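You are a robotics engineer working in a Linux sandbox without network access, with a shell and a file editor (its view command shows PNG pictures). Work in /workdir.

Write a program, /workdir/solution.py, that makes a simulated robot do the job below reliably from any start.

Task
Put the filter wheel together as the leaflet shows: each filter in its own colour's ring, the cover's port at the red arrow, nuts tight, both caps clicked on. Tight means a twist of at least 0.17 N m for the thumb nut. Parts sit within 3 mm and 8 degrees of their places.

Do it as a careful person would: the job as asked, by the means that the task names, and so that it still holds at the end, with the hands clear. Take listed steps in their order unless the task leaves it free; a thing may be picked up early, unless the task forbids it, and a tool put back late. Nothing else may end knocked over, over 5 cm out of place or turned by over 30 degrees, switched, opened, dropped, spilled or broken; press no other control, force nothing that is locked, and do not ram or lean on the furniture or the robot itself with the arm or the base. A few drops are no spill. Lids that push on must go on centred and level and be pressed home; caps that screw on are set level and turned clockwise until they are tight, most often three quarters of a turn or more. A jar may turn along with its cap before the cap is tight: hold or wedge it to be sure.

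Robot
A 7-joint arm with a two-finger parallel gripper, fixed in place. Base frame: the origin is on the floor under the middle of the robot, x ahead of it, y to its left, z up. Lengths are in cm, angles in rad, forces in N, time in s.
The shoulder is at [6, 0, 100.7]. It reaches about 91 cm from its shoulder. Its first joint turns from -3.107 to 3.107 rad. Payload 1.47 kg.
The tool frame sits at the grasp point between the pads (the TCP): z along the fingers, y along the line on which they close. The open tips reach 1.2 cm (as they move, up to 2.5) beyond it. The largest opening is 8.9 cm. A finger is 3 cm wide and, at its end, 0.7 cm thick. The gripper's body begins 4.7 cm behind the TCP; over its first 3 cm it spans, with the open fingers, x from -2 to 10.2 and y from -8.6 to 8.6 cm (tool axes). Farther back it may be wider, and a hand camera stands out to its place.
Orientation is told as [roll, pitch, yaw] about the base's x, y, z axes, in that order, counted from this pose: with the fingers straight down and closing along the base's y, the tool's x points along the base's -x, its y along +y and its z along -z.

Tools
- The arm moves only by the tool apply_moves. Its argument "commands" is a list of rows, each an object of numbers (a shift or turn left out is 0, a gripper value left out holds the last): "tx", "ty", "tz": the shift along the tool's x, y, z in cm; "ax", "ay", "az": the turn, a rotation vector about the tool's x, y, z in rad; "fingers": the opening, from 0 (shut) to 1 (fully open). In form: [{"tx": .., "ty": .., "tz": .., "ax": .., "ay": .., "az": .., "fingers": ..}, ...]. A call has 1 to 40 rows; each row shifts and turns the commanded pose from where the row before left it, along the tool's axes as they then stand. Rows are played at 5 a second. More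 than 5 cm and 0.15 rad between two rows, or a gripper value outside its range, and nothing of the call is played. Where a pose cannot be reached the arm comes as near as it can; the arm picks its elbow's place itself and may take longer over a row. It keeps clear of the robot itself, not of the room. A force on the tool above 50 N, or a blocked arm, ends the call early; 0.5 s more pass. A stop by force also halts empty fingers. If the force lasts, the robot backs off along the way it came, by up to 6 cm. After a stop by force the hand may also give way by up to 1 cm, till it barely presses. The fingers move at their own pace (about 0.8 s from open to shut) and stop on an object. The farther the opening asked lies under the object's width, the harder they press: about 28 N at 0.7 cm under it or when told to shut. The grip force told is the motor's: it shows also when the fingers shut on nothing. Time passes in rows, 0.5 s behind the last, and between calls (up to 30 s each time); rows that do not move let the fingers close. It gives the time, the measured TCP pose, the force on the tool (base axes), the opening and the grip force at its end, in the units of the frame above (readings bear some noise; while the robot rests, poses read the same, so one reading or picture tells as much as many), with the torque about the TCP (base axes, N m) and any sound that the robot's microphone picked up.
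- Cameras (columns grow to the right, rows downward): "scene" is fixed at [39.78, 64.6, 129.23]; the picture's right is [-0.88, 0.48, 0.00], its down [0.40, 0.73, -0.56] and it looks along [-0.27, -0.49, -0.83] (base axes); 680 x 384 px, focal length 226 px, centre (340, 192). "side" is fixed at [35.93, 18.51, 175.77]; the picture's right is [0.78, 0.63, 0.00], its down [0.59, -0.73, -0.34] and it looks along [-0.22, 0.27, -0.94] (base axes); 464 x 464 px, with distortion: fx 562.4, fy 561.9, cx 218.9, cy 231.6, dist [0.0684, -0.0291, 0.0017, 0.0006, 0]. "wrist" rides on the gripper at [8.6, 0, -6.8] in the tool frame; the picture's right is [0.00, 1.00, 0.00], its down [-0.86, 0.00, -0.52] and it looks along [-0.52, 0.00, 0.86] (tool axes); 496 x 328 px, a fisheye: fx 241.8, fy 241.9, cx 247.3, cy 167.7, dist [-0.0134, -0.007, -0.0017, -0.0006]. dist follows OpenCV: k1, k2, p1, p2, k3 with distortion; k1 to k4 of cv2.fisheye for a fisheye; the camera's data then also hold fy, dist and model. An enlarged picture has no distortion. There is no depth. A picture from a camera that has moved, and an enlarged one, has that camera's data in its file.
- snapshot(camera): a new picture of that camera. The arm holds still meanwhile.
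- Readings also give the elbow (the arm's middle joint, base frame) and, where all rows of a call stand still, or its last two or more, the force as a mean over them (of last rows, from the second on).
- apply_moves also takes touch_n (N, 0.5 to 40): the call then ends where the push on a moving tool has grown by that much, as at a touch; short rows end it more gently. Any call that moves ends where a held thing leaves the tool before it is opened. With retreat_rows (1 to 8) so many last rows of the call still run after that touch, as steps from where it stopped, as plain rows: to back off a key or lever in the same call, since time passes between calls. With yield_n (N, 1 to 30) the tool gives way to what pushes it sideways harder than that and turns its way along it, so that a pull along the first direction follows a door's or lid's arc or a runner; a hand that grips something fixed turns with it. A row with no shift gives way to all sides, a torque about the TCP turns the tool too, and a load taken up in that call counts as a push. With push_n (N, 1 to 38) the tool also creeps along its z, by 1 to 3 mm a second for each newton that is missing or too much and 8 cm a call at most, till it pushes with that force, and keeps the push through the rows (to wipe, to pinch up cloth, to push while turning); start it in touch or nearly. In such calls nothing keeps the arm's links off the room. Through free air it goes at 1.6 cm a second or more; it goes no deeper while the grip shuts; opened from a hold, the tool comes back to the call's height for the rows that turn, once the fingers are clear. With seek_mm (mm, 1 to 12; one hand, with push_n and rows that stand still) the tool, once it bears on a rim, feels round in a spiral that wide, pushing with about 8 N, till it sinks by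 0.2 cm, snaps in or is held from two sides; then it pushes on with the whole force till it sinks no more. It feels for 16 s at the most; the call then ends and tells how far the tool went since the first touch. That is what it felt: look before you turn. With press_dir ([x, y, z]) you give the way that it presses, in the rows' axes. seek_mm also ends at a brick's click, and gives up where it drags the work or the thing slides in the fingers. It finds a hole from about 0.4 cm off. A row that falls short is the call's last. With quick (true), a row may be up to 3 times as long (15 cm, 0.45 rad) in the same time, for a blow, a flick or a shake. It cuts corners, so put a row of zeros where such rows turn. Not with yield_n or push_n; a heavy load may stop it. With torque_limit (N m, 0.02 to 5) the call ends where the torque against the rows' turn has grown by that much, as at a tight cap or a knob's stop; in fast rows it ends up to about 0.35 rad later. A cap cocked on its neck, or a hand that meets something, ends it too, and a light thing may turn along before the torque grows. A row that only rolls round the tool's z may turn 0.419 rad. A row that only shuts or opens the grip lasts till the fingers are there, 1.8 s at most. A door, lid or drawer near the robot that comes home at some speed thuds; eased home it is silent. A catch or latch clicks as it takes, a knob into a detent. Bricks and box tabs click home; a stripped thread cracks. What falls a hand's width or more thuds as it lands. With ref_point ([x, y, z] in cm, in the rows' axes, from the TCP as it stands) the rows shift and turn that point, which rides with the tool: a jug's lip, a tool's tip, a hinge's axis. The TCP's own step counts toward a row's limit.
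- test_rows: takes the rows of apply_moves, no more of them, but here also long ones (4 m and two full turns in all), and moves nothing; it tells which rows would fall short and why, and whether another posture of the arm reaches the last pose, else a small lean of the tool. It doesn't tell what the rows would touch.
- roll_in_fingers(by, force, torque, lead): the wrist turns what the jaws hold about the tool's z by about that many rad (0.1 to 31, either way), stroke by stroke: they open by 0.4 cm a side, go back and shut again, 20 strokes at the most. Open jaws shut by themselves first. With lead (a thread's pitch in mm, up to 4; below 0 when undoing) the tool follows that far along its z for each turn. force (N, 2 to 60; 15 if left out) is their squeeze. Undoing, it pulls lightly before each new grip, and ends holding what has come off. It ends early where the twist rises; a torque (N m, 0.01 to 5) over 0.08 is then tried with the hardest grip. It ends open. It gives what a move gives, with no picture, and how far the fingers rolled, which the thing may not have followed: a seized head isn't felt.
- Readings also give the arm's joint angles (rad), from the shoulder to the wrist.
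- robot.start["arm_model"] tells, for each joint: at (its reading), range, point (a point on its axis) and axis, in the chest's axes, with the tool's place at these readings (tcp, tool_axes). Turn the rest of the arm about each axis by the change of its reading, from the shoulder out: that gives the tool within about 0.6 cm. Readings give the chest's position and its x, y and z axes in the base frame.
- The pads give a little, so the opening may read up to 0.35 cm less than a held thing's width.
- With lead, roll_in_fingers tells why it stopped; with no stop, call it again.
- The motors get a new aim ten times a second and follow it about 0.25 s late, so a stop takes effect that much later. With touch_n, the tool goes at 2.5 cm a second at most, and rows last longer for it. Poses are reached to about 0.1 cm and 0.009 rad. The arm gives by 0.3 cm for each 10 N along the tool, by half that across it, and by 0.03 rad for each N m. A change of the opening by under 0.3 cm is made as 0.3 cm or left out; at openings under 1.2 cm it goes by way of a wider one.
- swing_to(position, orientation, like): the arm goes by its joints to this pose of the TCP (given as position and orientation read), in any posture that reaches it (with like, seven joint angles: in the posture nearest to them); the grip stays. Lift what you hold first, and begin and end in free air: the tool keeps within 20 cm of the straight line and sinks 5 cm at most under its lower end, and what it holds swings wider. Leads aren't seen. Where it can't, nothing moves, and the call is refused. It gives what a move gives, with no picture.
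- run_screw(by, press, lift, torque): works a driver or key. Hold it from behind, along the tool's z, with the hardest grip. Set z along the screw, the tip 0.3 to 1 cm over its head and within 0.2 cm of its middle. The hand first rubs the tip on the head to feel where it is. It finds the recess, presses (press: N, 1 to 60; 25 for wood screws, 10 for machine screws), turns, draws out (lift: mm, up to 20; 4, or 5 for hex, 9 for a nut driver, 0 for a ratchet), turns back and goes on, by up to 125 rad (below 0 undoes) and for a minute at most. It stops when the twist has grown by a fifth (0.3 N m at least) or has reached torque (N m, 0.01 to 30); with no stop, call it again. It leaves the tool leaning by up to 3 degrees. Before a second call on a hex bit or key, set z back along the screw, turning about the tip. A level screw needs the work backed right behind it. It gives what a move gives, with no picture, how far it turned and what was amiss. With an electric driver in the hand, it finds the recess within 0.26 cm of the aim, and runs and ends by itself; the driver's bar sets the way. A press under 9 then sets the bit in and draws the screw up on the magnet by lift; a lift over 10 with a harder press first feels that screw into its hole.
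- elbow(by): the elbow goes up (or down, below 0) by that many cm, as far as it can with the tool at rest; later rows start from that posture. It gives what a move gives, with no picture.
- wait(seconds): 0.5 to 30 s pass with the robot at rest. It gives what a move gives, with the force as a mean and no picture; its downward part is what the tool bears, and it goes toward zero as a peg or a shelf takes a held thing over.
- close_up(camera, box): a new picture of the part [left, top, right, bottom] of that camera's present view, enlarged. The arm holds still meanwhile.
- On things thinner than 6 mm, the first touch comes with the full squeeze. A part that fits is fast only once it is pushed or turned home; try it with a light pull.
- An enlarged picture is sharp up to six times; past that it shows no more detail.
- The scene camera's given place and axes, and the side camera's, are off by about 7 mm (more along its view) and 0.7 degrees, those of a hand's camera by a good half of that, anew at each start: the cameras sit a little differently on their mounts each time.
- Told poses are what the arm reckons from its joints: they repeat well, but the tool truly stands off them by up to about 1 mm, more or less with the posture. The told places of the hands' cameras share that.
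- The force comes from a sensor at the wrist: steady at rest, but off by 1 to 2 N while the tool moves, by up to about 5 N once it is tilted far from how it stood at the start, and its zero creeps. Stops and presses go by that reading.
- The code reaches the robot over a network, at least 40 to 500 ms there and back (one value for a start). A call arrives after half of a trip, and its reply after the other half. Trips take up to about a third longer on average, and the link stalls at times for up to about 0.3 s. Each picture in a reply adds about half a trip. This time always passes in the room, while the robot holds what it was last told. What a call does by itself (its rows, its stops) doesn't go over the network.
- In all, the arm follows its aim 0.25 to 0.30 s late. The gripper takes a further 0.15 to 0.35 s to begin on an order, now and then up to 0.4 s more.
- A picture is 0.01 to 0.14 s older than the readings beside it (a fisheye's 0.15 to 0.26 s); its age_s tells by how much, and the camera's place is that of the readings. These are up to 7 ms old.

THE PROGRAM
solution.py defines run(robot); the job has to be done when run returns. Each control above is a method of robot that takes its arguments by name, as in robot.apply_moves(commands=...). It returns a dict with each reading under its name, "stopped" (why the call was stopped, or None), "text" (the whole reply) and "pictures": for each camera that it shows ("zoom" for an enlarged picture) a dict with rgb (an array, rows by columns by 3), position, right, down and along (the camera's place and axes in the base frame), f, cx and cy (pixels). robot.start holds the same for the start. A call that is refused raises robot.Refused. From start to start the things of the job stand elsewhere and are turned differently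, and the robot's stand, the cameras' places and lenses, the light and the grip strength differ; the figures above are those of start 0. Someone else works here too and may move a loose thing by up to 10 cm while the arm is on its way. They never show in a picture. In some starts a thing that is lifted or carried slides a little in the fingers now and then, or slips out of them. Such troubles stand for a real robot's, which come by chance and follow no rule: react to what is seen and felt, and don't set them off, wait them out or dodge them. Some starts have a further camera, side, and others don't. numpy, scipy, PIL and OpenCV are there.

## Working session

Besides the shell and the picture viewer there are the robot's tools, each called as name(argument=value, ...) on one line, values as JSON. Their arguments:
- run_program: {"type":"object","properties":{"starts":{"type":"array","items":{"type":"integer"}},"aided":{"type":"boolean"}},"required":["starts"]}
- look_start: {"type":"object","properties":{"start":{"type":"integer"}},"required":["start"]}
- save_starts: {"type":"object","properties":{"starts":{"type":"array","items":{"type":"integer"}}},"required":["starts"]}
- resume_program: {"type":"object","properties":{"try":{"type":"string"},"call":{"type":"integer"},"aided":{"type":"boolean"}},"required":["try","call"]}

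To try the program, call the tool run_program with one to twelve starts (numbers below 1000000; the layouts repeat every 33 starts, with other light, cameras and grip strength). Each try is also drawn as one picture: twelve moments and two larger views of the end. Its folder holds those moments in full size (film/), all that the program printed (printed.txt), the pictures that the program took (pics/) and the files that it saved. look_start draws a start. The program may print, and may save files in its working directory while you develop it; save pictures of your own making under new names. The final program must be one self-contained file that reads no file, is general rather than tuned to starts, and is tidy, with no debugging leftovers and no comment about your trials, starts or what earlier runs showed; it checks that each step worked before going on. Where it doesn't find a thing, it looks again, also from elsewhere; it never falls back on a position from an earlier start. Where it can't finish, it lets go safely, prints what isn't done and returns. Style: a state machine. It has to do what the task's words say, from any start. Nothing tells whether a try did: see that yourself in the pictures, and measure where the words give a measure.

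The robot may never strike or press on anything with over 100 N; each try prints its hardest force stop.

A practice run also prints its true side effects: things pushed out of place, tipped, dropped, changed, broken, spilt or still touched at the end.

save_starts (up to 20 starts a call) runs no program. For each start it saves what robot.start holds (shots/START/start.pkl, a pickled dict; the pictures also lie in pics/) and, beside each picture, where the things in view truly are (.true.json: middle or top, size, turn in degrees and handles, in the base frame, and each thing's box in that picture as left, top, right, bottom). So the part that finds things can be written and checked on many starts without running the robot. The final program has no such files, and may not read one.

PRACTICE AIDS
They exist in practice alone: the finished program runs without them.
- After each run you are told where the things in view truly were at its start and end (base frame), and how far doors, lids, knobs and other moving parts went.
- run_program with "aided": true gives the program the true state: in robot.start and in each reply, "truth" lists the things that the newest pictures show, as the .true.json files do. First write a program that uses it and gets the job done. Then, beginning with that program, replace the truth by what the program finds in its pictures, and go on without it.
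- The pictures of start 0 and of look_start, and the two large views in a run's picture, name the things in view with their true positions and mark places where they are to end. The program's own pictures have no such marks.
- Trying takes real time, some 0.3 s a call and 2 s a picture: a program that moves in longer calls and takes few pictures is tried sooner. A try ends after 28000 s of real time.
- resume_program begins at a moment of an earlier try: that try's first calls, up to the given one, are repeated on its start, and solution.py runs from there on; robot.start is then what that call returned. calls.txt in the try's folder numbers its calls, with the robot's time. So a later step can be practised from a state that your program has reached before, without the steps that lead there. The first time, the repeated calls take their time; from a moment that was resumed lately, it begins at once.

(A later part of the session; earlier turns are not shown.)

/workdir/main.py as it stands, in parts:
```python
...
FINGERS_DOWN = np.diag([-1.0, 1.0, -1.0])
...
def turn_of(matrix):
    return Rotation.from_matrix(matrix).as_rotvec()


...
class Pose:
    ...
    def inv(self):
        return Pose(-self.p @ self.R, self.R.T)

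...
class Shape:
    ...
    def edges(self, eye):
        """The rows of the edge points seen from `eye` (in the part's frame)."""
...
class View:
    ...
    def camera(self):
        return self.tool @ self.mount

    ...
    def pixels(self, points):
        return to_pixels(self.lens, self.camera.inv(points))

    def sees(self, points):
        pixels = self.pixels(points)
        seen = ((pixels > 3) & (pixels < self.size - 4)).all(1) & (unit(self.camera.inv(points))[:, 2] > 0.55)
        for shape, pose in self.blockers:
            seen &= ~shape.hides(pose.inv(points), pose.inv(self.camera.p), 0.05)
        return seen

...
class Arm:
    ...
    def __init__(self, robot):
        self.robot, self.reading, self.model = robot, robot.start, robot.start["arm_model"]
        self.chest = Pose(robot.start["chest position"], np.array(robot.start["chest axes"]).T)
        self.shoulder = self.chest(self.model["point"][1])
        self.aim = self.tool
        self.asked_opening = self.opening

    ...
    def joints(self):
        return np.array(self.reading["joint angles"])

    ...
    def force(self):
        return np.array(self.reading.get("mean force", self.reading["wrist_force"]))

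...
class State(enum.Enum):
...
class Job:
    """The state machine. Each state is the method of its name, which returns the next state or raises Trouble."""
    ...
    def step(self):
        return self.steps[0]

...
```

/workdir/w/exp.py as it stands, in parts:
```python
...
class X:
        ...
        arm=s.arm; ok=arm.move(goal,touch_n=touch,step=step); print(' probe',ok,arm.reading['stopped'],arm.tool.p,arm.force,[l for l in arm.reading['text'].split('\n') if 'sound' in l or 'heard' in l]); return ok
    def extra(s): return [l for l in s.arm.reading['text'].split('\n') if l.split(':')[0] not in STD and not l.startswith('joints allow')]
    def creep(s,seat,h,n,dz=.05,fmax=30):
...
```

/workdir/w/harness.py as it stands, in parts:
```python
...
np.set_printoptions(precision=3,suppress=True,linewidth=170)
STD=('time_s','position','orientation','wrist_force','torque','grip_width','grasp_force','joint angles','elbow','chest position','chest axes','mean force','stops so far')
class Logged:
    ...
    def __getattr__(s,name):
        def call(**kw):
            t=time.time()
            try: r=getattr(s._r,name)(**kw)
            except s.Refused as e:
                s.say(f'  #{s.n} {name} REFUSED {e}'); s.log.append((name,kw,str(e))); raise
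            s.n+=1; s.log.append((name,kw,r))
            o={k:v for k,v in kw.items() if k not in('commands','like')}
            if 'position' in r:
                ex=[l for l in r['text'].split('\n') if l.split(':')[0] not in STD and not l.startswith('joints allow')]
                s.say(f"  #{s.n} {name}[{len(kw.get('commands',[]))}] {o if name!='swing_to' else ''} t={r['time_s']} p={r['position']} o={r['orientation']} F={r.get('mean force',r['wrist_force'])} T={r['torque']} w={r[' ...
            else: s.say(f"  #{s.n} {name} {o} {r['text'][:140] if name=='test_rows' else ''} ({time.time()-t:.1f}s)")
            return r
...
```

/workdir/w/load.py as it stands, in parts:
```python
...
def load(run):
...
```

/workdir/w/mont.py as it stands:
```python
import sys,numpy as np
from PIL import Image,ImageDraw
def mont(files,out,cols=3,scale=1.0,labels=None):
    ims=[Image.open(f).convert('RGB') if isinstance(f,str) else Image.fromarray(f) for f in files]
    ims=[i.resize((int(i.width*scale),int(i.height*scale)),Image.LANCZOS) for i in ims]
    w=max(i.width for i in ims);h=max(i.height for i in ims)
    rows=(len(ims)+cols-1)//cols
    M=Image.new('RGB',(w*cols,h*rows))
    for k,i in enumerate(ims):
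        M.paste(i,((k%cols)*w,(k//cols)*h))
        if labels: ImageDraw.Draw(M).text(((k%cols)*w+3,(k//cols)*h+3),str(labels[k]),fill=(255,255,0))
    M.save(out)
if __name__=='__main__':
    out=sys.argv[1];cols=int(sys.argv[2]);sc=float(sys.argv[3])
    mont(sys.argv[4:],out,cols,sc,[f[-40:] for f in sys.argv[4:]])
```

```bash
cd /workdir; cat src/60_job.py
```

```text
# ----------------------------------------------------------------------- job

class Step:
    """One part and its seat.

    `seat` is the part's final pose in the frame of `host`; the part meets it `mouth` cm higher, and goes in
    freely until it is `rest` cm short of it. `guide` is the pin that it goes over, in the base's frame.
    """

    def __init__(self, name, part, host, seat, mouth, rest=0.0, guide=None):
        self.name, self.part, self.host, self.seat = name, part, host, seat
        self.mouth, self.rest, self.guide = mouth, rest, guide


class State(enum.Enum):
    SURVEY = enum.auto()
    READ_DISC = enum.auto()
    READ_BASE = enum.auto()
    NEXT_STEP = enum.auto()
    APPROACH = enum.auto()
    SEARCH = enum.auto()
    GRASP = enum.auto()
    CARRY = enum.auto()
    ALIGN = enum.auto()
    INSERT = enum.auto()
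    RELEASE = enum.auto()
    PRESS = enum.auto()
    SCREW = enum.auto()
    CHECK = enum.auto()
    RECOVER = enum.auto()
    RETIRE = enum.auto()
    DONE = enum.auto()


def yellowness(colours):
    return tint(colours) @ [0.5, 0.87]


class Job:
    """The state machine. Each state is the method of its name, which returns the next state or raises Trouble."""

    ATTEMPTS = 8
    TOUCH = 5.0  # N
    NUT_PITCH = 1.0  # mm
    NUT_TWISTS = (0.25, 0.22, 0.195)  # N m; the lower ones are for a grip that slips at the higher

    def __init__(self, robot):
        self.robot, self.arm, self.bench = robot, Arm(robot), Bench()
        self.camera = Camera(self.arm)
        self.scout = Scout(self.arm, self.camera, self.bench)
        self.ring_colours = self.steps = None
        self.hold = self.source = self.place_yaw = None
        self.troubles = self.misses = 0

    def run(self):
        state = State.SURVEY
        while state is not State.DONE:
            try:
                state = getattr(self, state.name.lower())()
            except (Trouble, self.robot.Refused) as trouble:
                self.troubles += 1
                print(f"{self.step.name if self.steps else 'looking round'}: {trouble}")
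                state = State.DONE if state is State.RETIRE else State.RECOVER if self.troubles < self.ATTEMPTS else State.RETIRE
        left = ["all of it"] if self.steps is None else [step.name for step in self.steps]
        print("Not done: " + ", ".join(left) if left else "The filter wheel is put together.")

    @property
    def step(self):
        return self.steps[0]

    @property
    def kind(self):
        return self.step.part.kind

    @property
    def seat(self):
        return upright(self.step.host.pose(self.step.seat.p), self.step.host.pose.yaw + self.step.seat.yaw)

    # ---- getting to know the kit

    def survey(self):
        arm = self.arm
        self.scout.take_posture()
        for yaw in (0.0, 1.0, -1.0):
            arm.go(hand_down(arm.aim.p, hand_yaw(arm.aim) + yaw), opening=4.4)
            if calibrate_on_fingers(self.camera.close(arm.tool(finger_edges(arm.opening).points)), arm.opening):
                break
        if not self.scout.survey():
            print("Not found: " + ", ".join(kind.name for kind in KIT if self.bench.lacks(kind)))
            return State.RETIRE
        return State.READ_DISC

    def find(self, part, height, yaws=(0.0, 1.0, -1.0)):
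        """Stands over a part and confirms it there, seeking it first if it has moved."""
        for _ in range(3):
            self.scout.hover(part.pose.p, height, yaws)
            if self.scout.confirm(part):
                return
            place, part.pose = part.pose.p, None
            if not self.scout.seek_near(place):
                break
        raise Trouble(f"the {part.kind.name} is not to be found")

    def read_disc(self):
        """Turns the hand over the disc: that calibrates the camera and shows the pin hole and the rings' colours."""
        disc, views = self.bench.the(DISC), []
        self.find(disc, 0.0)
        middle = hand_yaw(self.arm.aim)
        for yaw in (-1.7, 0.0, 1.7):
            self.scout.travel(hand_down(disc.pose.p, middle + yaw))
            views.append(self.camera.close(disc.pose(DISC.outline)).behind(self.bench.obstacles(disc)))
        result = calibrate_on_part(views, DISC.shape, disc.pose)
        if result.support < 0.7:
            raise Trouble("the views of the disc do not agree")
        self.bench.height = result.pose.p[2]
        disc.pose = self.turn_to_pin_hole(views, upright(result.pose.p, result.pose.yaw))
        paint = 1.73 * heading(np.linspace(0, 2 * np.pi, 40)) + DISC_TOP * UP
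        self.ring_colours = [own_tint(np.concatenate([view.colours(disc.pose(paint + centre)) for view in views]))
                             for centre in RING_RADIUS * heading(RING_ANGLES)]
        return State.READ_BASE

    @staticmethod
    def turn_to_pin_hole(views, pose):
        """Of the six poses that fit the disc's rings, the one that fits the brass ring too."""
        brass = 0.38 * heading(np.linspace(0, 2 * np.pi, 24)) + [PIN_RADIUS, 0, DISC_TOP]
        views = [view.behind([(Shape(DISC.shape.solids[1]), pose)]) for view in views]
        poses = [pose @ upright((0, 0, 0), turns * np.pi / 3) for turns in range(6)]
        scores = [yellowness(np.concatenate([view.colours(pose(brass)) for view in views])).sum() / (24 * len(views)) for pose in poses]
        if max(scores) < np.median(scores) + 0.1:
            raise Trouble("the disc's brass ring does not show")
        return poses[int(np.argmax(scores))]

    def read_base(self):
        """Finds the red arrow and the drive pin, and lays down the steps in the leaflet's order."""
        bench, base = self.bench, self.bench.the(BASE)
        angles, pin_scores, arrow_scores = np.radians(np.arange(0, 360, 2)), 0, 0
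        arrow = np.array([(x, y, BASE_TOP) for x in (-0.15, 0, 0.15) for y in (-7.5, -7.3, -7.1)])
        for yaw in (0.8, -0.8):
            self.find(base, 19.0, (yaw, -yaw, 0.0))
            view = self.camera.close(base.pose(BASE.outline))
            arrow_scores += np.array([tint(view.colours(base.pose(arrow * [1, side, 1])))[:, 0].sum() for side in (1, -1)])
            view = self.camera.close(base.pose(1.5 * DUST_CAP.outline + PLATE_TOP * UP))
            pins = base.pose(PIN_RADIUS * heading(angles) + (PLATE_TOP + np.linspace(0.2, 1.0, 5))[:, None, None] * UP)
            pin_scores += yellowness(view.sample(view.pixels(pins))).mean(0)
        pin_scores = np.maximum(pin_scores - (pin_scores.max() + np.median(pin_scores)) / 2, 0)
        if pin_scores.max() < 0.08 or abs(arrow_scores[0] - arrow_scores[1]) < 0.5:
            raise Trouble("the base's drive pin or red arrow does not show")
        pin = np.angle(pin_scores @ np.exp(1j * angles))
        if arrow_scores[1] > arrow_scores[0]:
            base.pose, pin = base.pose @ upright((0, 0, 0), np.pi), pin + np.pi

        disc, cover, filters = bench.the(DISC), bench.the(COVER), bench.all(FILTER)
        _, order = linear_sum_assignment([[np.linalg.norm(part.colour - ring) for part in filters] for ring in self.ring_colours])
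        self.steps = [Step("disc onto the shaft", disc, base, upright(PLATE_TOP * UP, pin), SHAFT_TOP - PLATE_TOP),
                      Step("shaft cap", bench.the(SHAFT_CAP), disc, Pose(HUB_TOP * UP), 0.94, 0.24)]
        self.steps += [Step(f"filter {number + 1}", filters[index], disc, Pose(RING_RADIUS * heading(angle) + POCKET_FLOOR * UP), 0.52, 0.07)
                       for number, (index, angle) in enumerate(zip(order, RING_ANGLES))]
        self.steps += [Step("cover", cover, base, Pose(BASE_TOP * UP), 2.1)]
        self.steps += [Step("thumb nut", nut, cover, Pose((x, 0, COVER_TOP)), 0.9, 0.66, stud_shape(x))
                       for nut, x in zip(bench.all(NUT), (POST_X, -POST_X))]
        self.steps += [Step("dust cap", bench.the(DUST_CAP), cover, Pose(PORT + (PORT_TOP - 0.94) * UP), 0.94, 0.14)]
        return State.NEXT_STEP

    # ---- fetching a part

    def next_step(self):
        self.troubles = 0
        return State.APPROACH if self.steps else State.RETIRE

    def gripping(self, pose, yaw):
        """The tool's pose that grips the step's part when that stands at `pose`."""
        return hand_down(pose(self.kind.grip) + tip_depth(self.kind.width) * UP, yaw)

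    def yaw_costs(self, pose, yaws, opening):
        """How awkward each yaw of the hand is with the part at `pose`: close to other things, or to the wrist's limit."""
        outline, middle = hand_outline(opening), self.arm.roll_free_yaw(pose.p)
        host = [self.step.host] if self.kind is FILTER and pose is not self.step.part.pose else []
        room = np.array([self.bench.clearance(self.gripping(pose, yaw)(outline[outline[:, 2] < 2.0 + 9 * (not host)]), self.step.part)
                         for yaw in yaws])
        return 12 * np.maximum(0.7 - room, 0) ** 2 + np.maximum(np.abs(wrap(yaws - middle)) - 1.3, 0) ** 2

    def plan(self):
        """Chooses the hand's yaws for taking the part and for seating it; gives the gripping pose."""
        kind, pose, seat = self.kind, self.step.part.pose, self.seat
        turns = np.radians(np.arange(0, 360, 10))
        take_yaws, place_yaws = pose.yaw + turns, seat.yaw + turns
        take, place = self.yaw_costs(pose, take_yaws, kind.width + 1.2), self.yaw_costs(seat, place_yaws, kind.width + 0.6)
        if kind is NUT:
            place = 2 * wrap(place_yaws - self.arm.roll_free_yaw(seat.p) - 2.0) ** 2
        if kind is COVER:
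            take = take + 12 * np.sin(turns) ** 2  # only jaws that close towards its middle keep it level
        costs = take[:, None] + place + 0.05 * np.abs(wrap(take_yaws[:, None] - place_yaws))
        if not kind.is_round:
            costs = costs + 1e3 * (1 - np.eye(len(turns)))
        for attempt in range(2):
            tried = costs.copy()
            for _ in range(5):
                i, j = np.unravel_index(tried.argmin(), tried.shape)
                grip, goal = self.gripping(pose, take_yaws[i]), self.gripping(seat, place_yaws[j])
                load = (grip.inv @ pose)(kind.outline)
                if self.arm.can_reach(*self.scout.route(grip), grip, *self.scout.route(goal, load, grip), goal):
                    self.place_yaw = place_yaws[j]
                    return grip
                tried += 3 * ((np.abs(wrap(turns - turns[i])) < 0.5)[:, None] + (np.abs(wrap(turns - turns[j])) < 0.5) * 1.0)
            if not attempt:
                self.scout.take_posture()
        raise Trouble("no way to reach both the part and its seat")

    def approach(self):
        part = self.step.part
        if part.pose is None:
            return State.SEARCH
        self.scout.travel(self.plan(), opening=self.kind.width + 1.2)
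        self.source = part.pose
        if self.scout.confirm(part):
            return State.GRASP
        part.pose = None
        raise Trouble("the part is not where it was")

    def search(self):
        part = self.step.part
        if not self.scout.seek_near(self.source.p) and part.pose is None:
            raise Trouble("the part is not to be found")
        if part.kind is DISC:
            self.find(part, 0.0)
            part.pose = self.turn_to_pin_hole([self.camera.close(part.pose(DISC.outline))], part.pose)
        return State.APPROACH

    def holding(self):
        return self.arm.reading["grasp_force"] > 5 and -0.35 < self.arm.opening - self.kind.width < 0.25

    def grasp(self):
        arm, part = self.arm, self.step.part
        grip = self.gripping(part.pose, hand_yaw(arm.aim))
        arm.move(grip.at_height(arm.aim.p[2]), grip.raised(1.0), touch_n=self.TOUCH, step=0.5)
        if not arm.reading["stopped"]:
            arm.move(grip, touch_n=self.TOUCH, step=0.2, still=2)
        if arm.tool.p[2] > grip.p[2] + 0.2:
            raise Trouble("the fingers met something on the way down")
        arm.set_fingers(self.kind.width - 1.0)
        if not self.holding():
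            raise Trouble("the fingers did not close on the part")
        self.hold = arm.tool.inv @ part.pose
        self.hold.p[1] -= self.hold(self.kind.grip)[1]
        self.source, part.pose, self.misses = part.pose, None, 0
        return State.CARRY

    # ---- seating it

    def seating(self, lift):
        """The tool's pose that holds the part upright, `lift` cm above its seat."""
        seat = self.seat
        if self.kind.is_round:
            seat = upright(seat.p, (hand_down(seat.p, self.place_yaw) @ self.hold).yaw)
        return seat.raised(lift) @ self.hold.inv

    def check_hold(self):
        if not self.holding():
            self.hold = None
            raise Trouble("the part has slipped out of the fingers")

    def carry(self):
        goal = self.seating(self.step.mouth + 1.5)
        self.arm.move(self.arm.aim.raised(1.5), step=0.75)
        if not self.arm.move(*self.scout.route(goal, self.hold(self.kind.outline)), still=3):
            self.check_hold()
            raise Trouble("the way to the seat was cut short")
        self.check_hold()
        return State.ALIGN

    def measure_hold(self, view):
        """Finds how the part sits in the fingers, where it may have slid or turned."""
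        kind, tool, free = self.kind, view.tool, not self.kind.is_round
        result = fit([view], kind.shape, tool @ self.hold, (0.06, 0.03, 0.06, 0.004, 0.004, 0.01 * free), (0.12, 0.08, 0.05), frame=tool.R)
        if result.support < 0.8:
            middle = Pose(self.hold(kind.grip))
            starts = [tool @ middle @ Pose((x, 0, z), turn(yaw * UP)) @ middle.inv @ self.hold
                      for x in (-0.3, 0, 0.3) for z in (-0.25, 0, 0.25, 0.5, 0.75, 1.0) for yaw in (-0.1, 0, 0.1)[1 - free:2 + free]]
            slid = best_fit([view], kind.shape, starts, (0.3, 0.03 + 0.4 * free, 0.3, 0.004 + 0.02 * free, 0.05, 0.05 * free),
                            reaches=(0.25, 0.15, 0.08, 0.05), frame=tool.R)
            result = slid if slid.support > result.support + 0.08 else result
        if result.support < 0.55:
            raise Trouble("it cannot be seen how the part sits in the fingers")
        self.hold = tool.inv @ result.pose

    def measure_seat(self, view):
        step, base = self.step, self.bench.the(BASE)
        view = view.behind([(self.kind.shape, view.tool @ self.hold)])
        slack = (0.05, 0.05, 0.03, 0, 0, 0.003) if step.host is base else (0.3, 0.3, 0.1, 0, 0, 0.03 * (step.host.kind is DISC))
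        result = self.scout.fit_part(view, step.host, [step.host.pose], slack, reaches=(0.25, 0.15, 0.08, 0.05))
        if result.support < 0.5:
            raise Trouble("the seat is not where it was")
        self.bench.move(step.host, result.pose)
        if step.guide:
            start = base.pose.shifted(self.seat.p - base.pose(step.seat.p + BASE_TOP * UP))
            result = fit([view], step.guide, start, (0.06, 0.06, 0.02, 0, 0, 0), (0.12, 0.08, 0.05))
            step.host.pose = step.host.pose.shifted((result.pose.p - start.p) * [1, 1, 0] * (result.support > 0.5))

    def align(self):
        """Looks at the part and its seat together, first from the cruise height and then from just above."""
        for lift in (self.step.mouth + 1.0, self.step.mouth + 0.3):
            around = self.seat(self.kind.outline * [1.2, 1.2, 0] + 1.5 * unit(self.kind.outline * [1, 1, 0]))
            view = self.camera.close(np.r_[(self.arm.tool @ self.hold)(self.kind.outline), around])
            self.measure_hold(view)
            self.measure_seat(view)
            goal = self.seating(lift)
            if not self.arm.move(goal.at_height(max(goal.p[2], self.arm.aim.p[2])), goal, touch_n=self.TOUCH, step=0.5, still=3):
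                raise Trouble("something is in the way above the seat")
            self.check_hold()
        return State.INSERT

    def lift_of_part(self):
        """How far the held part is above its final place."""
        return self.seat.inv((self.arm.tool @ self.hold).p)[2]

    def insert(self):
        arm, step = self.arm, self.step
        arm.move(self.seating(step.rest - 0.3), touch_n=self.TOUCH + 3 * (not self.kind.is_round), step=0.15)
        allowance = min(0.2, 0.6 * (step.mouth - step.rest))
        if self.lift_of_part() > step.rest + allowance and self.misses:
            arm.note(self.robot.apply_moves(commands=[{"tz": 0.0}] * 5, push_n=8, seek_mm=3))
        if self.lift_of_part() > step.rest + allowance:
            return self.try_again("the part does not go in")
        return State.SCREW if self.kind is NUT else State.PRESS if self.kind in (SHAFT_CAP, DUST_CAP) else State.RELEASE

    def try_again(self, reason):
        self.misses += 1
        self.arm.go(self.arm.tool.raised(max(0.0, self.step.mouth + 1.0 - self.lift_of_part())), step=0.5)
        self.check_hold()
        if self.misses > 2:
            raise Trouble(reason)
        return State.ALIGN

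    def heard_click(self):
        return any(sound in str(self.arm.reading.get("heard")) for sound in ("snap", "click"))

    def ease_off(self):
        self.arm.move(self.arm.tool, still=1)

    def let_go(self, pose):
        self.arm.set_fingers(self.kind.width + 0.7)
        self.step.part.pose, self.hold = pose, None

    def press(self):
        """Pushes a cap home while holding it; if it does not click, with the shut fingertips from above."""
        arm = self.arm
        arm.move(arm.tool.raised(-1.0), touch_n=15, step=0.12)
        clicked = self.heard_click()
        self.let_go(self.seat)
        if not clicked:
            top = hand_down(self.seat.p + (self.kind.height + tip_depth(0.0)) * UP, hand_yaw(arm.aim))
            arm.go(top.raised(1.5))
            arm.set_fingers(0.0)
            arm.move(top.raised(-1.5), touch_n=28, step=0.15)
            arm.go(top.raised(1.5), opening=self.kind.width + 0.7)
        return State.CHECK

    def screw(self):
        """Starts the nut while holding it, makes sure by a light pull that it has caught, and rolls it tight."""
        arm, axis = self.arm, Pose(self.seat.p)
        start = arm.tool.raised(-0.06)
        arm.move(*(axis @ upright(-angle * self.NUT_PITCH / (20 * np.pi) * UP, -angle) @ axis.inv @ start
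                   for angle in np.arange(0, 4.3, 0.14)), still=2)
        if arm.move(arm.tool.raised(0.4), touch_n=4, step=0.08):
            self.place_yaw = hand_yaw(start)
            return self.try_again("the nut does not catch its thread")
        pose = upright(np.r_[axis.p[:2], axis.p[2] + self.step.rest - 0.07])
        self.let_go(pose)
        twists = list(self.NUT_TWISTS)
        for _ in range(8):
            arm.go(self.gripping(pose, hand_yaw(arm.aim)))
            left = (pose.p[2] - axis.p[2]) * 20 * np.pi / self.NUT_PITCH
            reply = self.robot.roll_in_fingers(by=float(np.clip(left + 6, 6, 31)), force=15, torque=twists[0], lead=self.NUT_PITCH)
            arm.note(reply)
            arm.go(arm.tool)
            was_down, pose = left < 6, self.find_on_seat(0.02).pose
            if pose.p[2] < axis.p[2] + 0.15 and "twist" in str(reply["stopped"]):
                return State.CHECK
            if was_down and len(twists) > 1:
                twists.pop(0)
        raise Trouble("the nut does not get tight")

    def release(self):
        self.let_go(self.seat)
        return State.CHECK

    def find_on_seat(self, lean):
        seat, kind = self.seat, self.kind
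        view = self.camera.close(np.r_[seat(kind.outline), seat.raised(self.step.mouth)(kind.outline)])
        starts = [seat.raised(lift) for lift in np.arange(0, self.step.mouth + 0.1, 0.25)]
        return self.scout.fit_part(view, self.step.part, starts, (0.06, 0.06, 0.5, lean, lean, 0 if kind.is_round else 0.05), reaches=(0.2, 0.12, 0.08, 0.05))

    def check(self):
        """Lifts the hand off the part and sees whether that sits in its place."""
        arm, part = self.arm, self.step.part
        arm.go(arm.tool.raised(3.0), step=1.0)
        result = self.find_on_seat(0.04)
        off = self.seat.inv @ result.pose
        self.source, part.pose = result.pose, result.pose
        if result.support < 0.6:
            part.pose = None
            raise Trouble("the part is not on its seat")
        if np.linalg.norm(off.p) > 0.2 or off.tilt > 0.08 or (not part.kind.is_round and abs(off.yaw) > 0.07):
            raise Trouble("the part does not sit right")
        part.pose, part.mounted = upright(result.pose.p, result.pose.yaw), True
        self.steps.pop(0)
        return State.NEXT_STEP

    # ---- troubles and the end

    def put_back(self):
        """Sets a held part down where it was taken from."""
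        arm, pose = self.arm, upright(self.source.p, self.source.yaw)
        if self.kind.is_round:
            yaws = np.radians(np.arange(0, 360, 10))
            yaw = yaws[self.yaw_costs(pose, yaws, self.kind.width + 1.2).argmin()]
            pose = upright(pose.p, (hand_down(pose.p, yaw) @ self.hold).yaw)
        goal = pose @ self.hold.inv
        self.scout.travel(goal, self.hold(self.kind.outline))
        arm.move(goal.raised(-0.4), touch_n=self.TOUCH, step=0.4)
        self.let_go(pose)

    def clear_hand(self):
        if self.hold is not None and self.holding():
            self.put_back()
        self.hold = None
        if self.steps and self.arm.asked_opening < self.kind.width:
            self.arm.set_fingers(self.kind.width + 1.2)
        if self.bench.height is not None:
            self.arm.go(self.arm.tool.at_height(max(self.arm.tool.p[2], self.scout.cruise_height())), step=2.0)

    def recover(self):
        self.clear_hand()
        if self.steps is None:
            return State.SURVEY
        return State.APPROACH

    def retire(self):
        self.clear_hand()
        self.arm.go(self.arm.aim.raised(6.0))
        return State.DONE


def run(robot):
    Job(robot).run()
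```

```bash
cd /workdir; cat solution.py | head -40; du -sh runs/*; head -30 runs/015_start0/calls.txt; head -30 runs/015_start0/trace.txt | cut -c1-200; ls runs/015_start0 runs/015_start0/pics | head -40; df -h /workdir | tail -1; free -g
```

```text
import sys; sys.path[:0]=['/workdir','/workdir/w']
from exp import *
def run(robot):
    x=X(robot,'015_start0'); arm,cam=x.arm,x.cam; arm.aim=arm.tool
    def yaw():
        r=x.R.snapshot(camera='wrist'); return [(t['centre'],t['yaw']) for t in r['truth'] if (t['name']=='thumb nut' and t['centre'][2]>80) or 'base' in t['name']]
    try:
        print(yaw())
        for tq in (0.12,0.17,0.21,0.25,0.25,0.3,0.4,0.6):
            r=x.R.roll_in_fingers(by=6,force=15,torque=tq,lead=1); arm.note(r); print(tq,r['position'],r['time_s'],x.extra(),yaw())
    finally: x.R.save()
7.9M	runs/003_start0
17M	runs/004_start0
72M	runs/005_start0
3.6M	runs/006_start0
4.4M	runs/007_start0
37M	runs/008_start0
11M	runs/009_start21
9.7M	runs/009_start22
9.6M	runs/009_start24
11M	runs/009_start26
11M	runs/009_start28
11M	runs/009_start9
22M	runs/010_start0
16M	runs/011_start0
15M	runs/012_start0
16M	runs/013_start0
17M	runs/014_start0
18M	runs/015_start0
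14M	runs/016_start0
12M	runs/017_start0
1 1.5 s apply_moves
2 5.7 s apply_moves
3 8.3 s swing_to
4 9.8 s apply_moves
5 9.8 s close_up
6 15.2 s apply_moves
7 15.3 s close_up
8 19.7 s apply_moves
9 19.8 s close_up
10 24.2 s apply_moves
11 24.3 s close_up
12 29.3 s apply_moves
13 32.2 s apply_moves
14 32.3 s close_up
15 32.5 s close_up
16 36.9 s apply_moves
17 37.0 s close_up
18 37.2 s close_up
19 41.6 s apply_moves
20 41.7 s close_up
21 41.8 s close_up
22 47.7 s apply_moves
23 47.8 s close_up
24 49.7 s apply_moves
25 51.3 s apply_moves
26 53.5 s apply_moves
27 54.9 s apply_moves
28 55.0 s close_up
29 60.2 s apply_moves
30 60.3 s snapshot
  #1 apply_moves[20] {} t=239.8 p=[35.92, 49.46, 80.81] o=[-0.002, -0.003, -1.681] F=[0.04, 0.48, -0.62] T=[-0.04, -0.01, 0.01] w=3.56/0.0 j=[0.206, 0.894, 1.054, 1.705, -0.869, 1.089, 0.084]  (7.0s)
  #2 close_up {'camera': 'wrist', 'box': [206, 150, 276, 220]}  (1.5s)
  #3 apply_moves[4] {} t=241.8 p=[35.86, 49.45, 77.9] o=[-0.002, -0.003, -1.681] F=[0.04, 0.28, -0.74] T=[-0.03, -0.01, 0.01] w=3.56/0.1 j=[0.23, 0.93, 1.005, 1.712, -0.906, 1.038, 0.101]  (2.5s)
  #4 apply_moves[4] {'touch_n': 5} t=243.3 p=[35.87, 49.45, 76.85] o=[-0.002, -0.003, -1.681] F=[-0.04, 0.25, -0.34] T=[-0.02, -0.01, 0.01] w=3.56/0.0 j=[0.241, 0.946, 0.988, 1.712, -0.918, 1.023, 0.1
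  #5 apply_moves[2] {} t=245.5 p=[35.89, 49.44, 76.93] o=[-0.002, -0.003, -1.681] F=[-0.05, 0.18, -0.29] T=[-0.03, -0.01, 0.02] w=2.4/24.3 j=[0.239, 0.944, 0.99, 1.714, -0.916, 1.023, 0.106]  (3.3s)
  #6 apply_moves[4] {} t=246.9 p=[35.85, 49.39, 79.91] o=[-0.002, -0.003, -1.681] F=[-0.05, 0.14, -0.65] T=[-0.03, 0.0, 0.01] w=2.4/24.1 j=[0.218, 0.894, 1.028, 1.714, -0.867, 1.065, 0.084]  (2.8s)
  #7 close_up {'camera': 'wrist', 'box': [205, 197, 275, 267]}  (1.5s)
  #8 apply_moves[13] {} t=250.6 p=[22.16, 43.38, 87.24] o=[-0.002, 0.002, -1.456] F=[-0.04, 0.64, -1.13] T=[-0.06, -0.02, 0.01] w=2.4/24.2 j=[-0.12, 0.59, 1.452, 2.166, -0.703, 1.021, 0.037]  (6.2s)
  #9 close_up {'camera': 'wrist', 'box': [209, 167, 279, 262]}  (1.6s)
  #10 apply_moves[4] {} t=252.7 p=[22.21, 43.42, 86.32] o=[-0.002, 0.002, -1.456] F=[-0.15, 0.45, -0.85] T=[-0.06, -0.03, 0.01] w=2.4/24.7 j=[-0.098, 0.597, 1.421, 2.173, -0.719, 1.002, 0.045]  (3.1s)
  #11 apply_moves[12] {'touch_n': 3} t=254.6 p=[22.21, 43.47, 85.86] o=[0.0, 0.002, -1.456] F=[0.4, 1.1, -1.2] T=[-0.05, -0.02, 0.02] w=2.4/23.9 j=[-0.086, 0.6, 1.403, 2.176, -0.728, 0.991, 0.051] ["s
  #12 apply_moves[3] {} t=255.8 p=[22.21, 43.48, 85.86] o=[0.0, 0.002, -1.456] F=[0.1, 0.37, -0.42] T=[-0.05, -0.02, 0.02] w=2.4/23.9 j=[-0.086, 0.6, 1.403, 2.175, -0.728, 0.991, 0.051]  (3.3s)
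  #13 apply_moves[3] {} t=257.1 p=[22.21, 43.48, 85.86] o=[0.0, 0.002, -1.456] F=[-0.12, -0.82, 2.21] T=[-0.07, -0.02, 0.01] w=2.4/24.9 j=[-0.086, 0.6, 1.403, 2.175, -0.726, 0.991, 0.051]  (4.0s)
  #14 apply_moves[3] {} t=258.4 p=[22.21, 43.48, 85.86] o=[0.0, 0.002, -1.456] F=[-0.13, -0.77, 2.25] T=[-0.06, -0.01, 0.02] w=2.4/24.6 j=[-0.086, 0.6, 1.403, 2.175, -0.726, 0.991, 0.051]  (2.7s)
  #15 roll_in_fingers[0] {'by': 18.85, 'force': 15, 'torque': 0.25, 'lead': 1} t=322.3 p=[22.18, 43.62, 85.54] o=[0.002, -0.005, 1.854] F=[0.14, 0.25, -0.15] T=[-0.01, 0.01, 0.01] w=3.6/0.1 j=[0.754, 
  #16 apply_moves[3] {} t=323.6 p=[22.18, 43.62, 85.53] o=[0.002, -0.005, 1.854] F=[0.01, 0.14, -0.18] T=[-0.03, 0.0, 0.01] w=3.6/0.0 j=[0.754, 0.152, 0.468, 2.222, -0.091, 0.782, 2.569]  (1.7s)
  #17 close_up {'camera': 'wrist', 'box': [205, 198, 275, 268]}  (1.4s)
  #18 roll_in_fingers[0] {'by': 18.85, 'force': 15, 'torque': 0.25, 'lead': 1} t=387.6 p=[22.18, 43.56, 85.28] o=[-0.002, -0.005, 1.667] F=[-0.05, 0.18, -0.44] T=[-0.02, -0.01, 0.0] w=3.6/0.1 j=[0.845
  #19 apply_moves[3] {} t=388.8 p=[22.18, 43.56, 85.28] o=[-0.002, -0.005, 1.667] F=[-0.08, 0.17, -0.43] T=[-0.03, -0.01, 0.01] w=3.6/0.1 j=[0.845, 0.148, 0.375, 2.229, -0.077, 0.77, 2.745]  (2.2s)
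  #20 close_up {'camera': 'wrist', 'box': [205, 198, 275, 268]}  (1.9s)
  #21 roll_in_fingers[0] {'by': 18.85, 'force': 15, 'torque': 0.25, 'lead': 1} t=432.5 p=[22.22, 43.55, 85.23] o=[0.002, 0.005, -0.153] F=[0.15, 0.37, -0.1] T=[-0.07, -0.03, 0.01] w=3.68/0.1 j=[0.421,
  #22 apply_moves[3] {} t=433.7 p=[22.21, 43.55, 85.23] o=[0.002, 0.005, -0.153] F=[-0.13, 0.4, -0.09] T=[-0.05, -0.03, 0.01] w=3.68/0.1 j=[0.421, 0.204, 0.806, 2.22, -0.201, 0.789, -1.628]  (1.8s)
  #23 close_up {'camera': 'wrist', 'box': [205, 198, 275, 268]}  (1.6s)
  #24 roll_in_fingers[0] {'by': 18.85, 'force': 15, 'torque': 0.25, 'lead': 1} t=448.1 p=[22.28, 43.55, 85.23] o=[0.002, 0.009, 0.373] F=[-0.24, 0.31, -0.04] T=[-0.06, -0.03, 0.01] w=3.56/0.0 j=[0.351
  #25 apply_moves[3] {} t=449.3 p=[22.28, 43.55, 85.24] o=[0.002, 0.009, 0.373] F=[-0.24, 0.38, -0.08] T=[-0.04, -0.04, 0.02] w=3.56/0.1 j=[0.351, 0.227, 0.88, 2.213, -0.232, 0.799, -2.133]  (1.3s)
  #26 close_up {'camera': 'wrist', 'box': [205, 198, 275, 268]}  (1.4s)
runs/015_start0:
calls.txt
film
film.png
log.pkl
n2_hand.png
n_hand.png
n_pre.png
pics
printed.txt
roll0.png
roll1.png
roll2.png
roll3.png
solution.py
state.pkl
stud.png
trace.txt

runs/015_start0/pics:
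179_zoom.json
179_zoom.png
181_zoom.json
181_zoom.png
187_zoom.json
187_zoom.png
189_zoom.json
189_zoom.png
198_zoom.json
198_zoom.png
202_zoom.json
202_zoom.png
206_zoom.json
206_zoom.png
209_zoom.json
209_zoom.png
/dev/vda        252G  1.8G   80G   3% /
               total        used        free      shared  buff/cache   available
Mem:               3           0           3           0           0           3
Swap:              0           0           0
```

```bash
cd /workdir; cat w/load.py; python3 -c "
import json;print(json.dumps(json.load(open('shots/0/pics/000_wrist.true.json')),indent=0)[:1500])"; ls shots/0/pics
```

```text
import sys,pickle; sys.path[:0]=['/workdir','/workdir/w']
from main import *
from mont import mont
np.set_printoptions(precision=3,suppress=True,linewidth=170)
def tool_of(r): return Pose(r["position"],Rotation.from_euler("xyz", r["orientation"]).as_matrix() @ FINGERS_DOWN)
def load(run):
    L=pickle.load(open(f'/workdir/runs/{run}/log.pkl','rb'))
    start=L[0][2]; told=tool_of(start).inv@camera_pose(start['pictures']['wrist']); mount=Pose(told.p,told.R)
    import os
    if os.path.exists(f'/workdir/runs/{run}/state.pkl'): S=state(run); told,mount=S['told'],S['mount']
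    V=[]; last=start; n=0
    for name,kw,r in L[1:]:
        if isinstance(r,str): continue
        n+=1
        if 'position' in r: last=r
        if name in('snapshot','close_up'):
            p=r['pictures']['wrist' if name=='snapshot' else 'zoom']
            tool=Pose(last['position'],camera_pose(p).R@told.R.T)
            v=View(p,tool,mount,[(hand_shape(last['grip_width']),tool)]); v.opening=last['grip_width']; v.kind=name; v.n=n; v.truth=r.get('truth')
            V.append(v)
    return start,told,mount,V,L
def draw(v,items,im=None,gain=1.0):
    im=np.clip(v.lens['rgb']*gain,0,255).astype(np.uint8).copy() if im is None else im
    for shape,pose in items:
        P=pose(shape.edges(pose.inv(v.camera.p))[:,0])
        if len(P):
            P=P[v.sees(P)]
            for u in v.pixels(P): cv2.circle(im,(int(u[0]*16),int(u[1]*16)),14,(255,0,255),-1,cv2.LINE_AA,4)
    return im
def tune(V,pose,r,z,x=0,y=0,foot=False,solids=(),reach=(.12,.08,.05),xy=False,poses=None):
    for rc in reach:
        S=Shape(*solids).rim(r,z,x,y,foot,count=60); A=[];b=[]
        for k,v in enumerate(V):
            ps=poses[k] if poses else pose
            own,n,w,_=v.match(S,ps,rc); e,d=v.misses(own,n,ps); d=d@ps.R
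            A.append(np.c_[(d*unit((own-[x,y,z]))).sum(1),d[:,2],d[:,0]*xy,d[:,1]*xy]);b.append(e)
        A=np.concatenate(A);b=np.concatenate(b);s=np.zeros(4)
        for _ in range(8):
            w=1/(1+((b+A@s)/(.25*rc))**2); s=-np.linalg.solve((A.T*w)@A+1e-3*np.eye(4),A.T@(w*b))
        r+=s[0];z+=s[1];x+=s[2];y+=s[3]
    return np.array([r,z,x,y,10*np.median(abs(b+A@s)),len(b)])
def state(run,mount=None):
    S=pickle.load(open(f'/workdir/runs/{run}/state.pkl','rb'))
    if mount is not None: mount.p,mount.R=S['mount'].p,S['mount'].R
    return S
{
"time_s": 0.0,
"things": [
{
"name": "filter wheel base",
"centre": [
13.7,
43.4,
78.6
],
"size": [
20.0,
16.0,
9.3
],
"yaw": 1.0,
"tilt": 0,
"foot_top_z": [
74.0,
83.3
],
"box": [
313,
-92,
477,
44
]
},
{
"name": "filter disc",
"centre": [
-14.8,
36.6,
75.0
],
"size": [
13.2,
13.2,
2.0
],
"yaw": -89.0,
"tilt": 0,
"foot_top_z": [
74.0,
76.0
]
},
{
"name": "camera filter",
"centre": [
32.7,
42.2,
74.7
],
"size": [
2.8,
2.8,
1.4
],
"yaw": -4.0,
"tilt": 0,
"foot_top_z": [
74.0,
75.4
],
"box": [
368,
43,
389,
64
]
},
{
"name": "camera filter",
"centre": [
30.7,
33.2,
74.7
],
"size": [
2.8,
2.8,
1.4
],
"yaw": 74.0,
"tilt": 0,
"foot_top_z": [
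74.0,
75.4
],
"box": [
317,
22,
340,
43
]
},
{
"name": "camera filter",
"centre": [
53.5,
38.9,
74.7
],
"size": [
2.8,
2.8,
1.4
],
"yaw": 174.0,
"tilt": 0,
"foot_top_z": [
74.0,
75.4
],
"box": [
335,
156,
351,
173
]
},
{
"name": "camera filter",
"centre": [
39.7,
43.4,
74.7
],
"size": [
2.8,
2.8,
1.4
],
"yaw": 20.0,
"tilt": 0,
"foot_top_z": [
74.0,
75.4
],
"box": [
370,
84,
389,
105
]
},
{
"name": "camera filter",
"centre": [
36.2,
35.7,
74.7
],
"size": [
2.8,
2.8,
1.4
],
"yaw": -112.0,
"tilt": 0,
"foot_top_z": [
74.0,
75.4
],
"box": [
330,
59,
352,
79
]
},
{
"name": "camera filter",
"centre": [
17.6,
30.5,
74.7
],
"size": [
2.8,
2.8,
1.4
],
"yaw": 109.0,
"tilt": 0,
"foot_top_z": [
74.0,
75.4
],
"box": [
300,
-58,
326,
-36
]
},
{
"name": "wheel cover",
"centre": [
-8.7,
54.6,
77.1
],
"size": [
19.4,
14.5,
6.2
],
"yaw": 1.0,
"tilt": 0,
"foot_
000_scene.json
000_scene.png
000_scene.true.json
000_side.json
000_side.png
000_side.true.json
000_wrist.json
000_wrist.png
000_wrist.true.json
```

```bash
cd /workdir; cat > w/tail.py <<'EOF'


# ======================= DEV HARNESS (not part of the final program) =======================
import pickle, time, os, sys, traceback
np.set_printoptions(precision=2, suppress=True, linewidth=200)
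_STD=('time_s','position','orientation','wrist_force','torque','grip_width','grasp_force','joint angles','elbow','chest position','chest axes','mean force','stops so far')
_CONST={n:globals()[n] for n in ('BASE','DISC','COVER','FILTER','SHAFT_CAP','NUT','DUST_CAP','LEAFLET')}
_TR=[None]
def say(*a):
    if _TR[0]: print(*a,file=_TR[0],flush=True)
def _strip(r):
    if isinstance(r,dict) and r.get('pictures'):
        r=dict(r); r['pictures']={k:{**{a:b for a,b in p.items() if a!='rgb'},'shape':p['rgb'].shape} for k,p in r['pictures'].items()}
    return r
class Logged:
    def __init__(s,robot,n=0):
        s._r=robot; s.start=robot.start; s.Refused=robot.Refused; s.n=n; s.f=open('log.pkl','wb'); s.truth=None
        pickle.dump((n,'start',{},_strip(robot.start)),s.f); s.real=0
    def __getattr__(s,name):
        def call(**kw):
            t=time.time()
            try: r=getattr(s._r,name)(**kw)
            except s.Refused as e:
                say(f'  #{s.n} {name} REFUSED {e}'); pickle.dump((s.n,name,kw,str(e)),s.f); raise
            s.n+=1; pickle.dump((s.n,name,kw,_strip(r)),s.f); s.f.flush(); s.real+=time.time()-t
            if r.get('truth'): s.truth=r['truth']
            o={k:v for k,v in kw.items() if k not in('commands','like','camera')}
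            if 'position' in r and name not in('snapshot','close_up'):
                ex=[l[:110] for l in r['text'].split('\n') if l.split(':')[0] not in _STD and not l.startswith('joints allow')]
                say(f"  #{s.n} {name}[{len(kw.get('commands',[]))}] {o if name!='swing_to' and o else ''} t={r['time_s']} p={r['position']} o={r['orientation']} F={r.get('mean force',r['wrist_force'])} w={r['grip_width']}/{r['grasp_force']} j={np.array(r['joint angles'])} {ex or ''} ({time.time()-t:.0f}s)")
            else: say(f"  #{s.n} {name} {o} {r['text'][:160] if name=='test_rows' and 'would fall short' in r else ''} ({time.time()-t:.0f}s)")
            return r
        return call
class _P(pickle.Pickler):
    def persistent_id(s,o):
        if isinstance(o,Logged): return 'robot'
        if isinstance(o,np.ndarray) and o.dtype==np.uint8 and o.ndim==3: return ('img',o.shape)
        for n,c in _CONST.items():
            if o is c: return n
    def reducer_override(s,o):
        if isinstance(o,type) and globals().get(o.__name__) is o: return (eval,(f"__import__('builtins')._DEV['{o.__name__}']",))
        return NotImplemented
def _load(path,robot):
    import builtins; builtins._DEV=globals()
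    class U(pickle.Unpickler):
        def persistent_load(s,n): return robot if n=='robot' else np.zeros(n[1],np.uint8) if isinstance(n,tuple) else _CONST[n]
    return U(open(path,'rb')).load()
def _name(shape):
    return next((n for n,c in _CONST.items() if getattr(c,'shape',c) is shape),'shape')
_depth=[0]; _R=[None]
def draw(v,items,im=None):
    im=v.lens['rgb'].copy() if im is None else im
    for shape,pose in items:
        P=pose(shape.edges(pose.inv(v.camera.p))[:,0])
        if len(P):
            P=P[v.sees(P)]
            for u in v.pixels(P): cv2.circle(im,(int(u[0]*16),int(u[1]*16)),16,(255,0,255),-1,cv2.LINE_AA,4)
    return im
def _traced(f):
    def g(views,shape,*a,**k):
        _depth[0]+=1
        try: r=f(views,shape,*a,**k)
        finally: _depth[0]-=1
        if not _depth[0] and _R[0] is not None:
            who=sys._getframe(1).f_code.co_name
            if who=='fit_part': who=sys._getframe(2).f_code.co_name
            if who not in('<listcomp>',): say(f"      {who} {_name(shape)} s={r.support:.2f} n={r.count} p={r.pose.p} yaw={np.degrees(r.pose.yaw):.1f} tilt={r.pose.tilt:.3f}")
        return r
    return g
fit=_traced(fit); best_fit=_traced(best_fit)
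def _hook(cls,name):
    f=getattr(cls,name)
    def g(job,*a,**k):
        if sys._getframe(1).f_code.co_name=='run':
            R=job.robot; os.makedirs('states',exist_ok=True)
            with open(f'states/{R.n:04d}_{name}.pkl','wb') as o: _P(o).dump((name,job.__dict__))
            say(f"== {name.upper()} @{R.n} [{job.steps[0].name if job.steps else ''}] real {time.time()-_T0:.0f}s (calls {R.real:.0f}s)"+(f" hold={job.hold.p} {turn_of(job.hold.R@FINGERS_DOWN)}" if getattr(job,'hold',None) is not None else ''))
            try: return f(job,*a,**k)
            except Trouble as e: say('!! TROUBLE',e); raise
        return f(job,*a,**k)
    setattr(cls,name,g)
for _s in State:
    if hasattr(Job,_s.name.lower()): _hook(Job,_s.name.lower())
_T0=time.time()
def run(robot):
    import glob
    _TR[0]=open('trace.txt','w'); R=_R[0]=Logged(robot,RESUME[1] if RESUME else 0)
    try:
        if RESUME:
            name,d=_load(sorted(glob.glob(f'/workdir/runs/{RESUME[0]}/states/{RESUME[1]:04d}_{RESUME[2] if len(RESUME)>2 else ""}*'))[0],R)
            job=Job.__new__(Job); job.__dict__.update(d); job.state=State[name.upper()]
        else: job=Job(R)
        job.run()
    except Exception: say(traceback.format_exc()); raise
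    finally: say(f'END real {time.time()-_T0:.0f}s calls {R.n}')
EOF
cat > w/dev.sh <<'EOF'
#!/bin/sh
# usage: w/dev.sh ["('018_start0',123)"]
cd /workdir; cat src/*.py > main.py; { cat main.py w/tail.py; echo "RESUME=${1:-None}"; } > solution.py; cp solution.py w/devmain.py; python3 -c "import solution"
EOF
python3 - <<'EOF'
import re
p='/workdir/src/60_job.py'; s=open(p).read()
s=s.replace("""        self.troubles = self.misses = 0

    def run(self):
        state = State.SURVEY
        while state is not State.DONE:
            try:
                state = getattr(self, state.name.lower())()
            except (Trouble, self.robot.Refused) as trouble:
                self.troubles += 1
                print(f"{self.step.name if self.steps else 'looking round'}: {trouble}")
                state = State.DONE if state is State.RETIRE else State.RECOVER if self.troubles < self.ATTEMPTS else State.RETIRE
""","""        self.troubles = self.misses = 0
        self.state = State.SURVEY

    def run(self):
        while self.state is not State.DONE:
            try:
                self.state = getattr(self, self.state.name.lower())()
            except (Trouble, self.robot.Refused) as trouble:
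                self.troubles += 1
                print(f"{self.step.name if self.steps else 'looking round'}: {trouble}")
                if self.state is State.RETIRE:
                    break
                self.state = State.RECOVER if self.troubles < self.ATTEMPTS else State.RETIRE
""")
open(p,'w').write(s)
EOF
sh w/dev.sh
```

```text
(no output)
```

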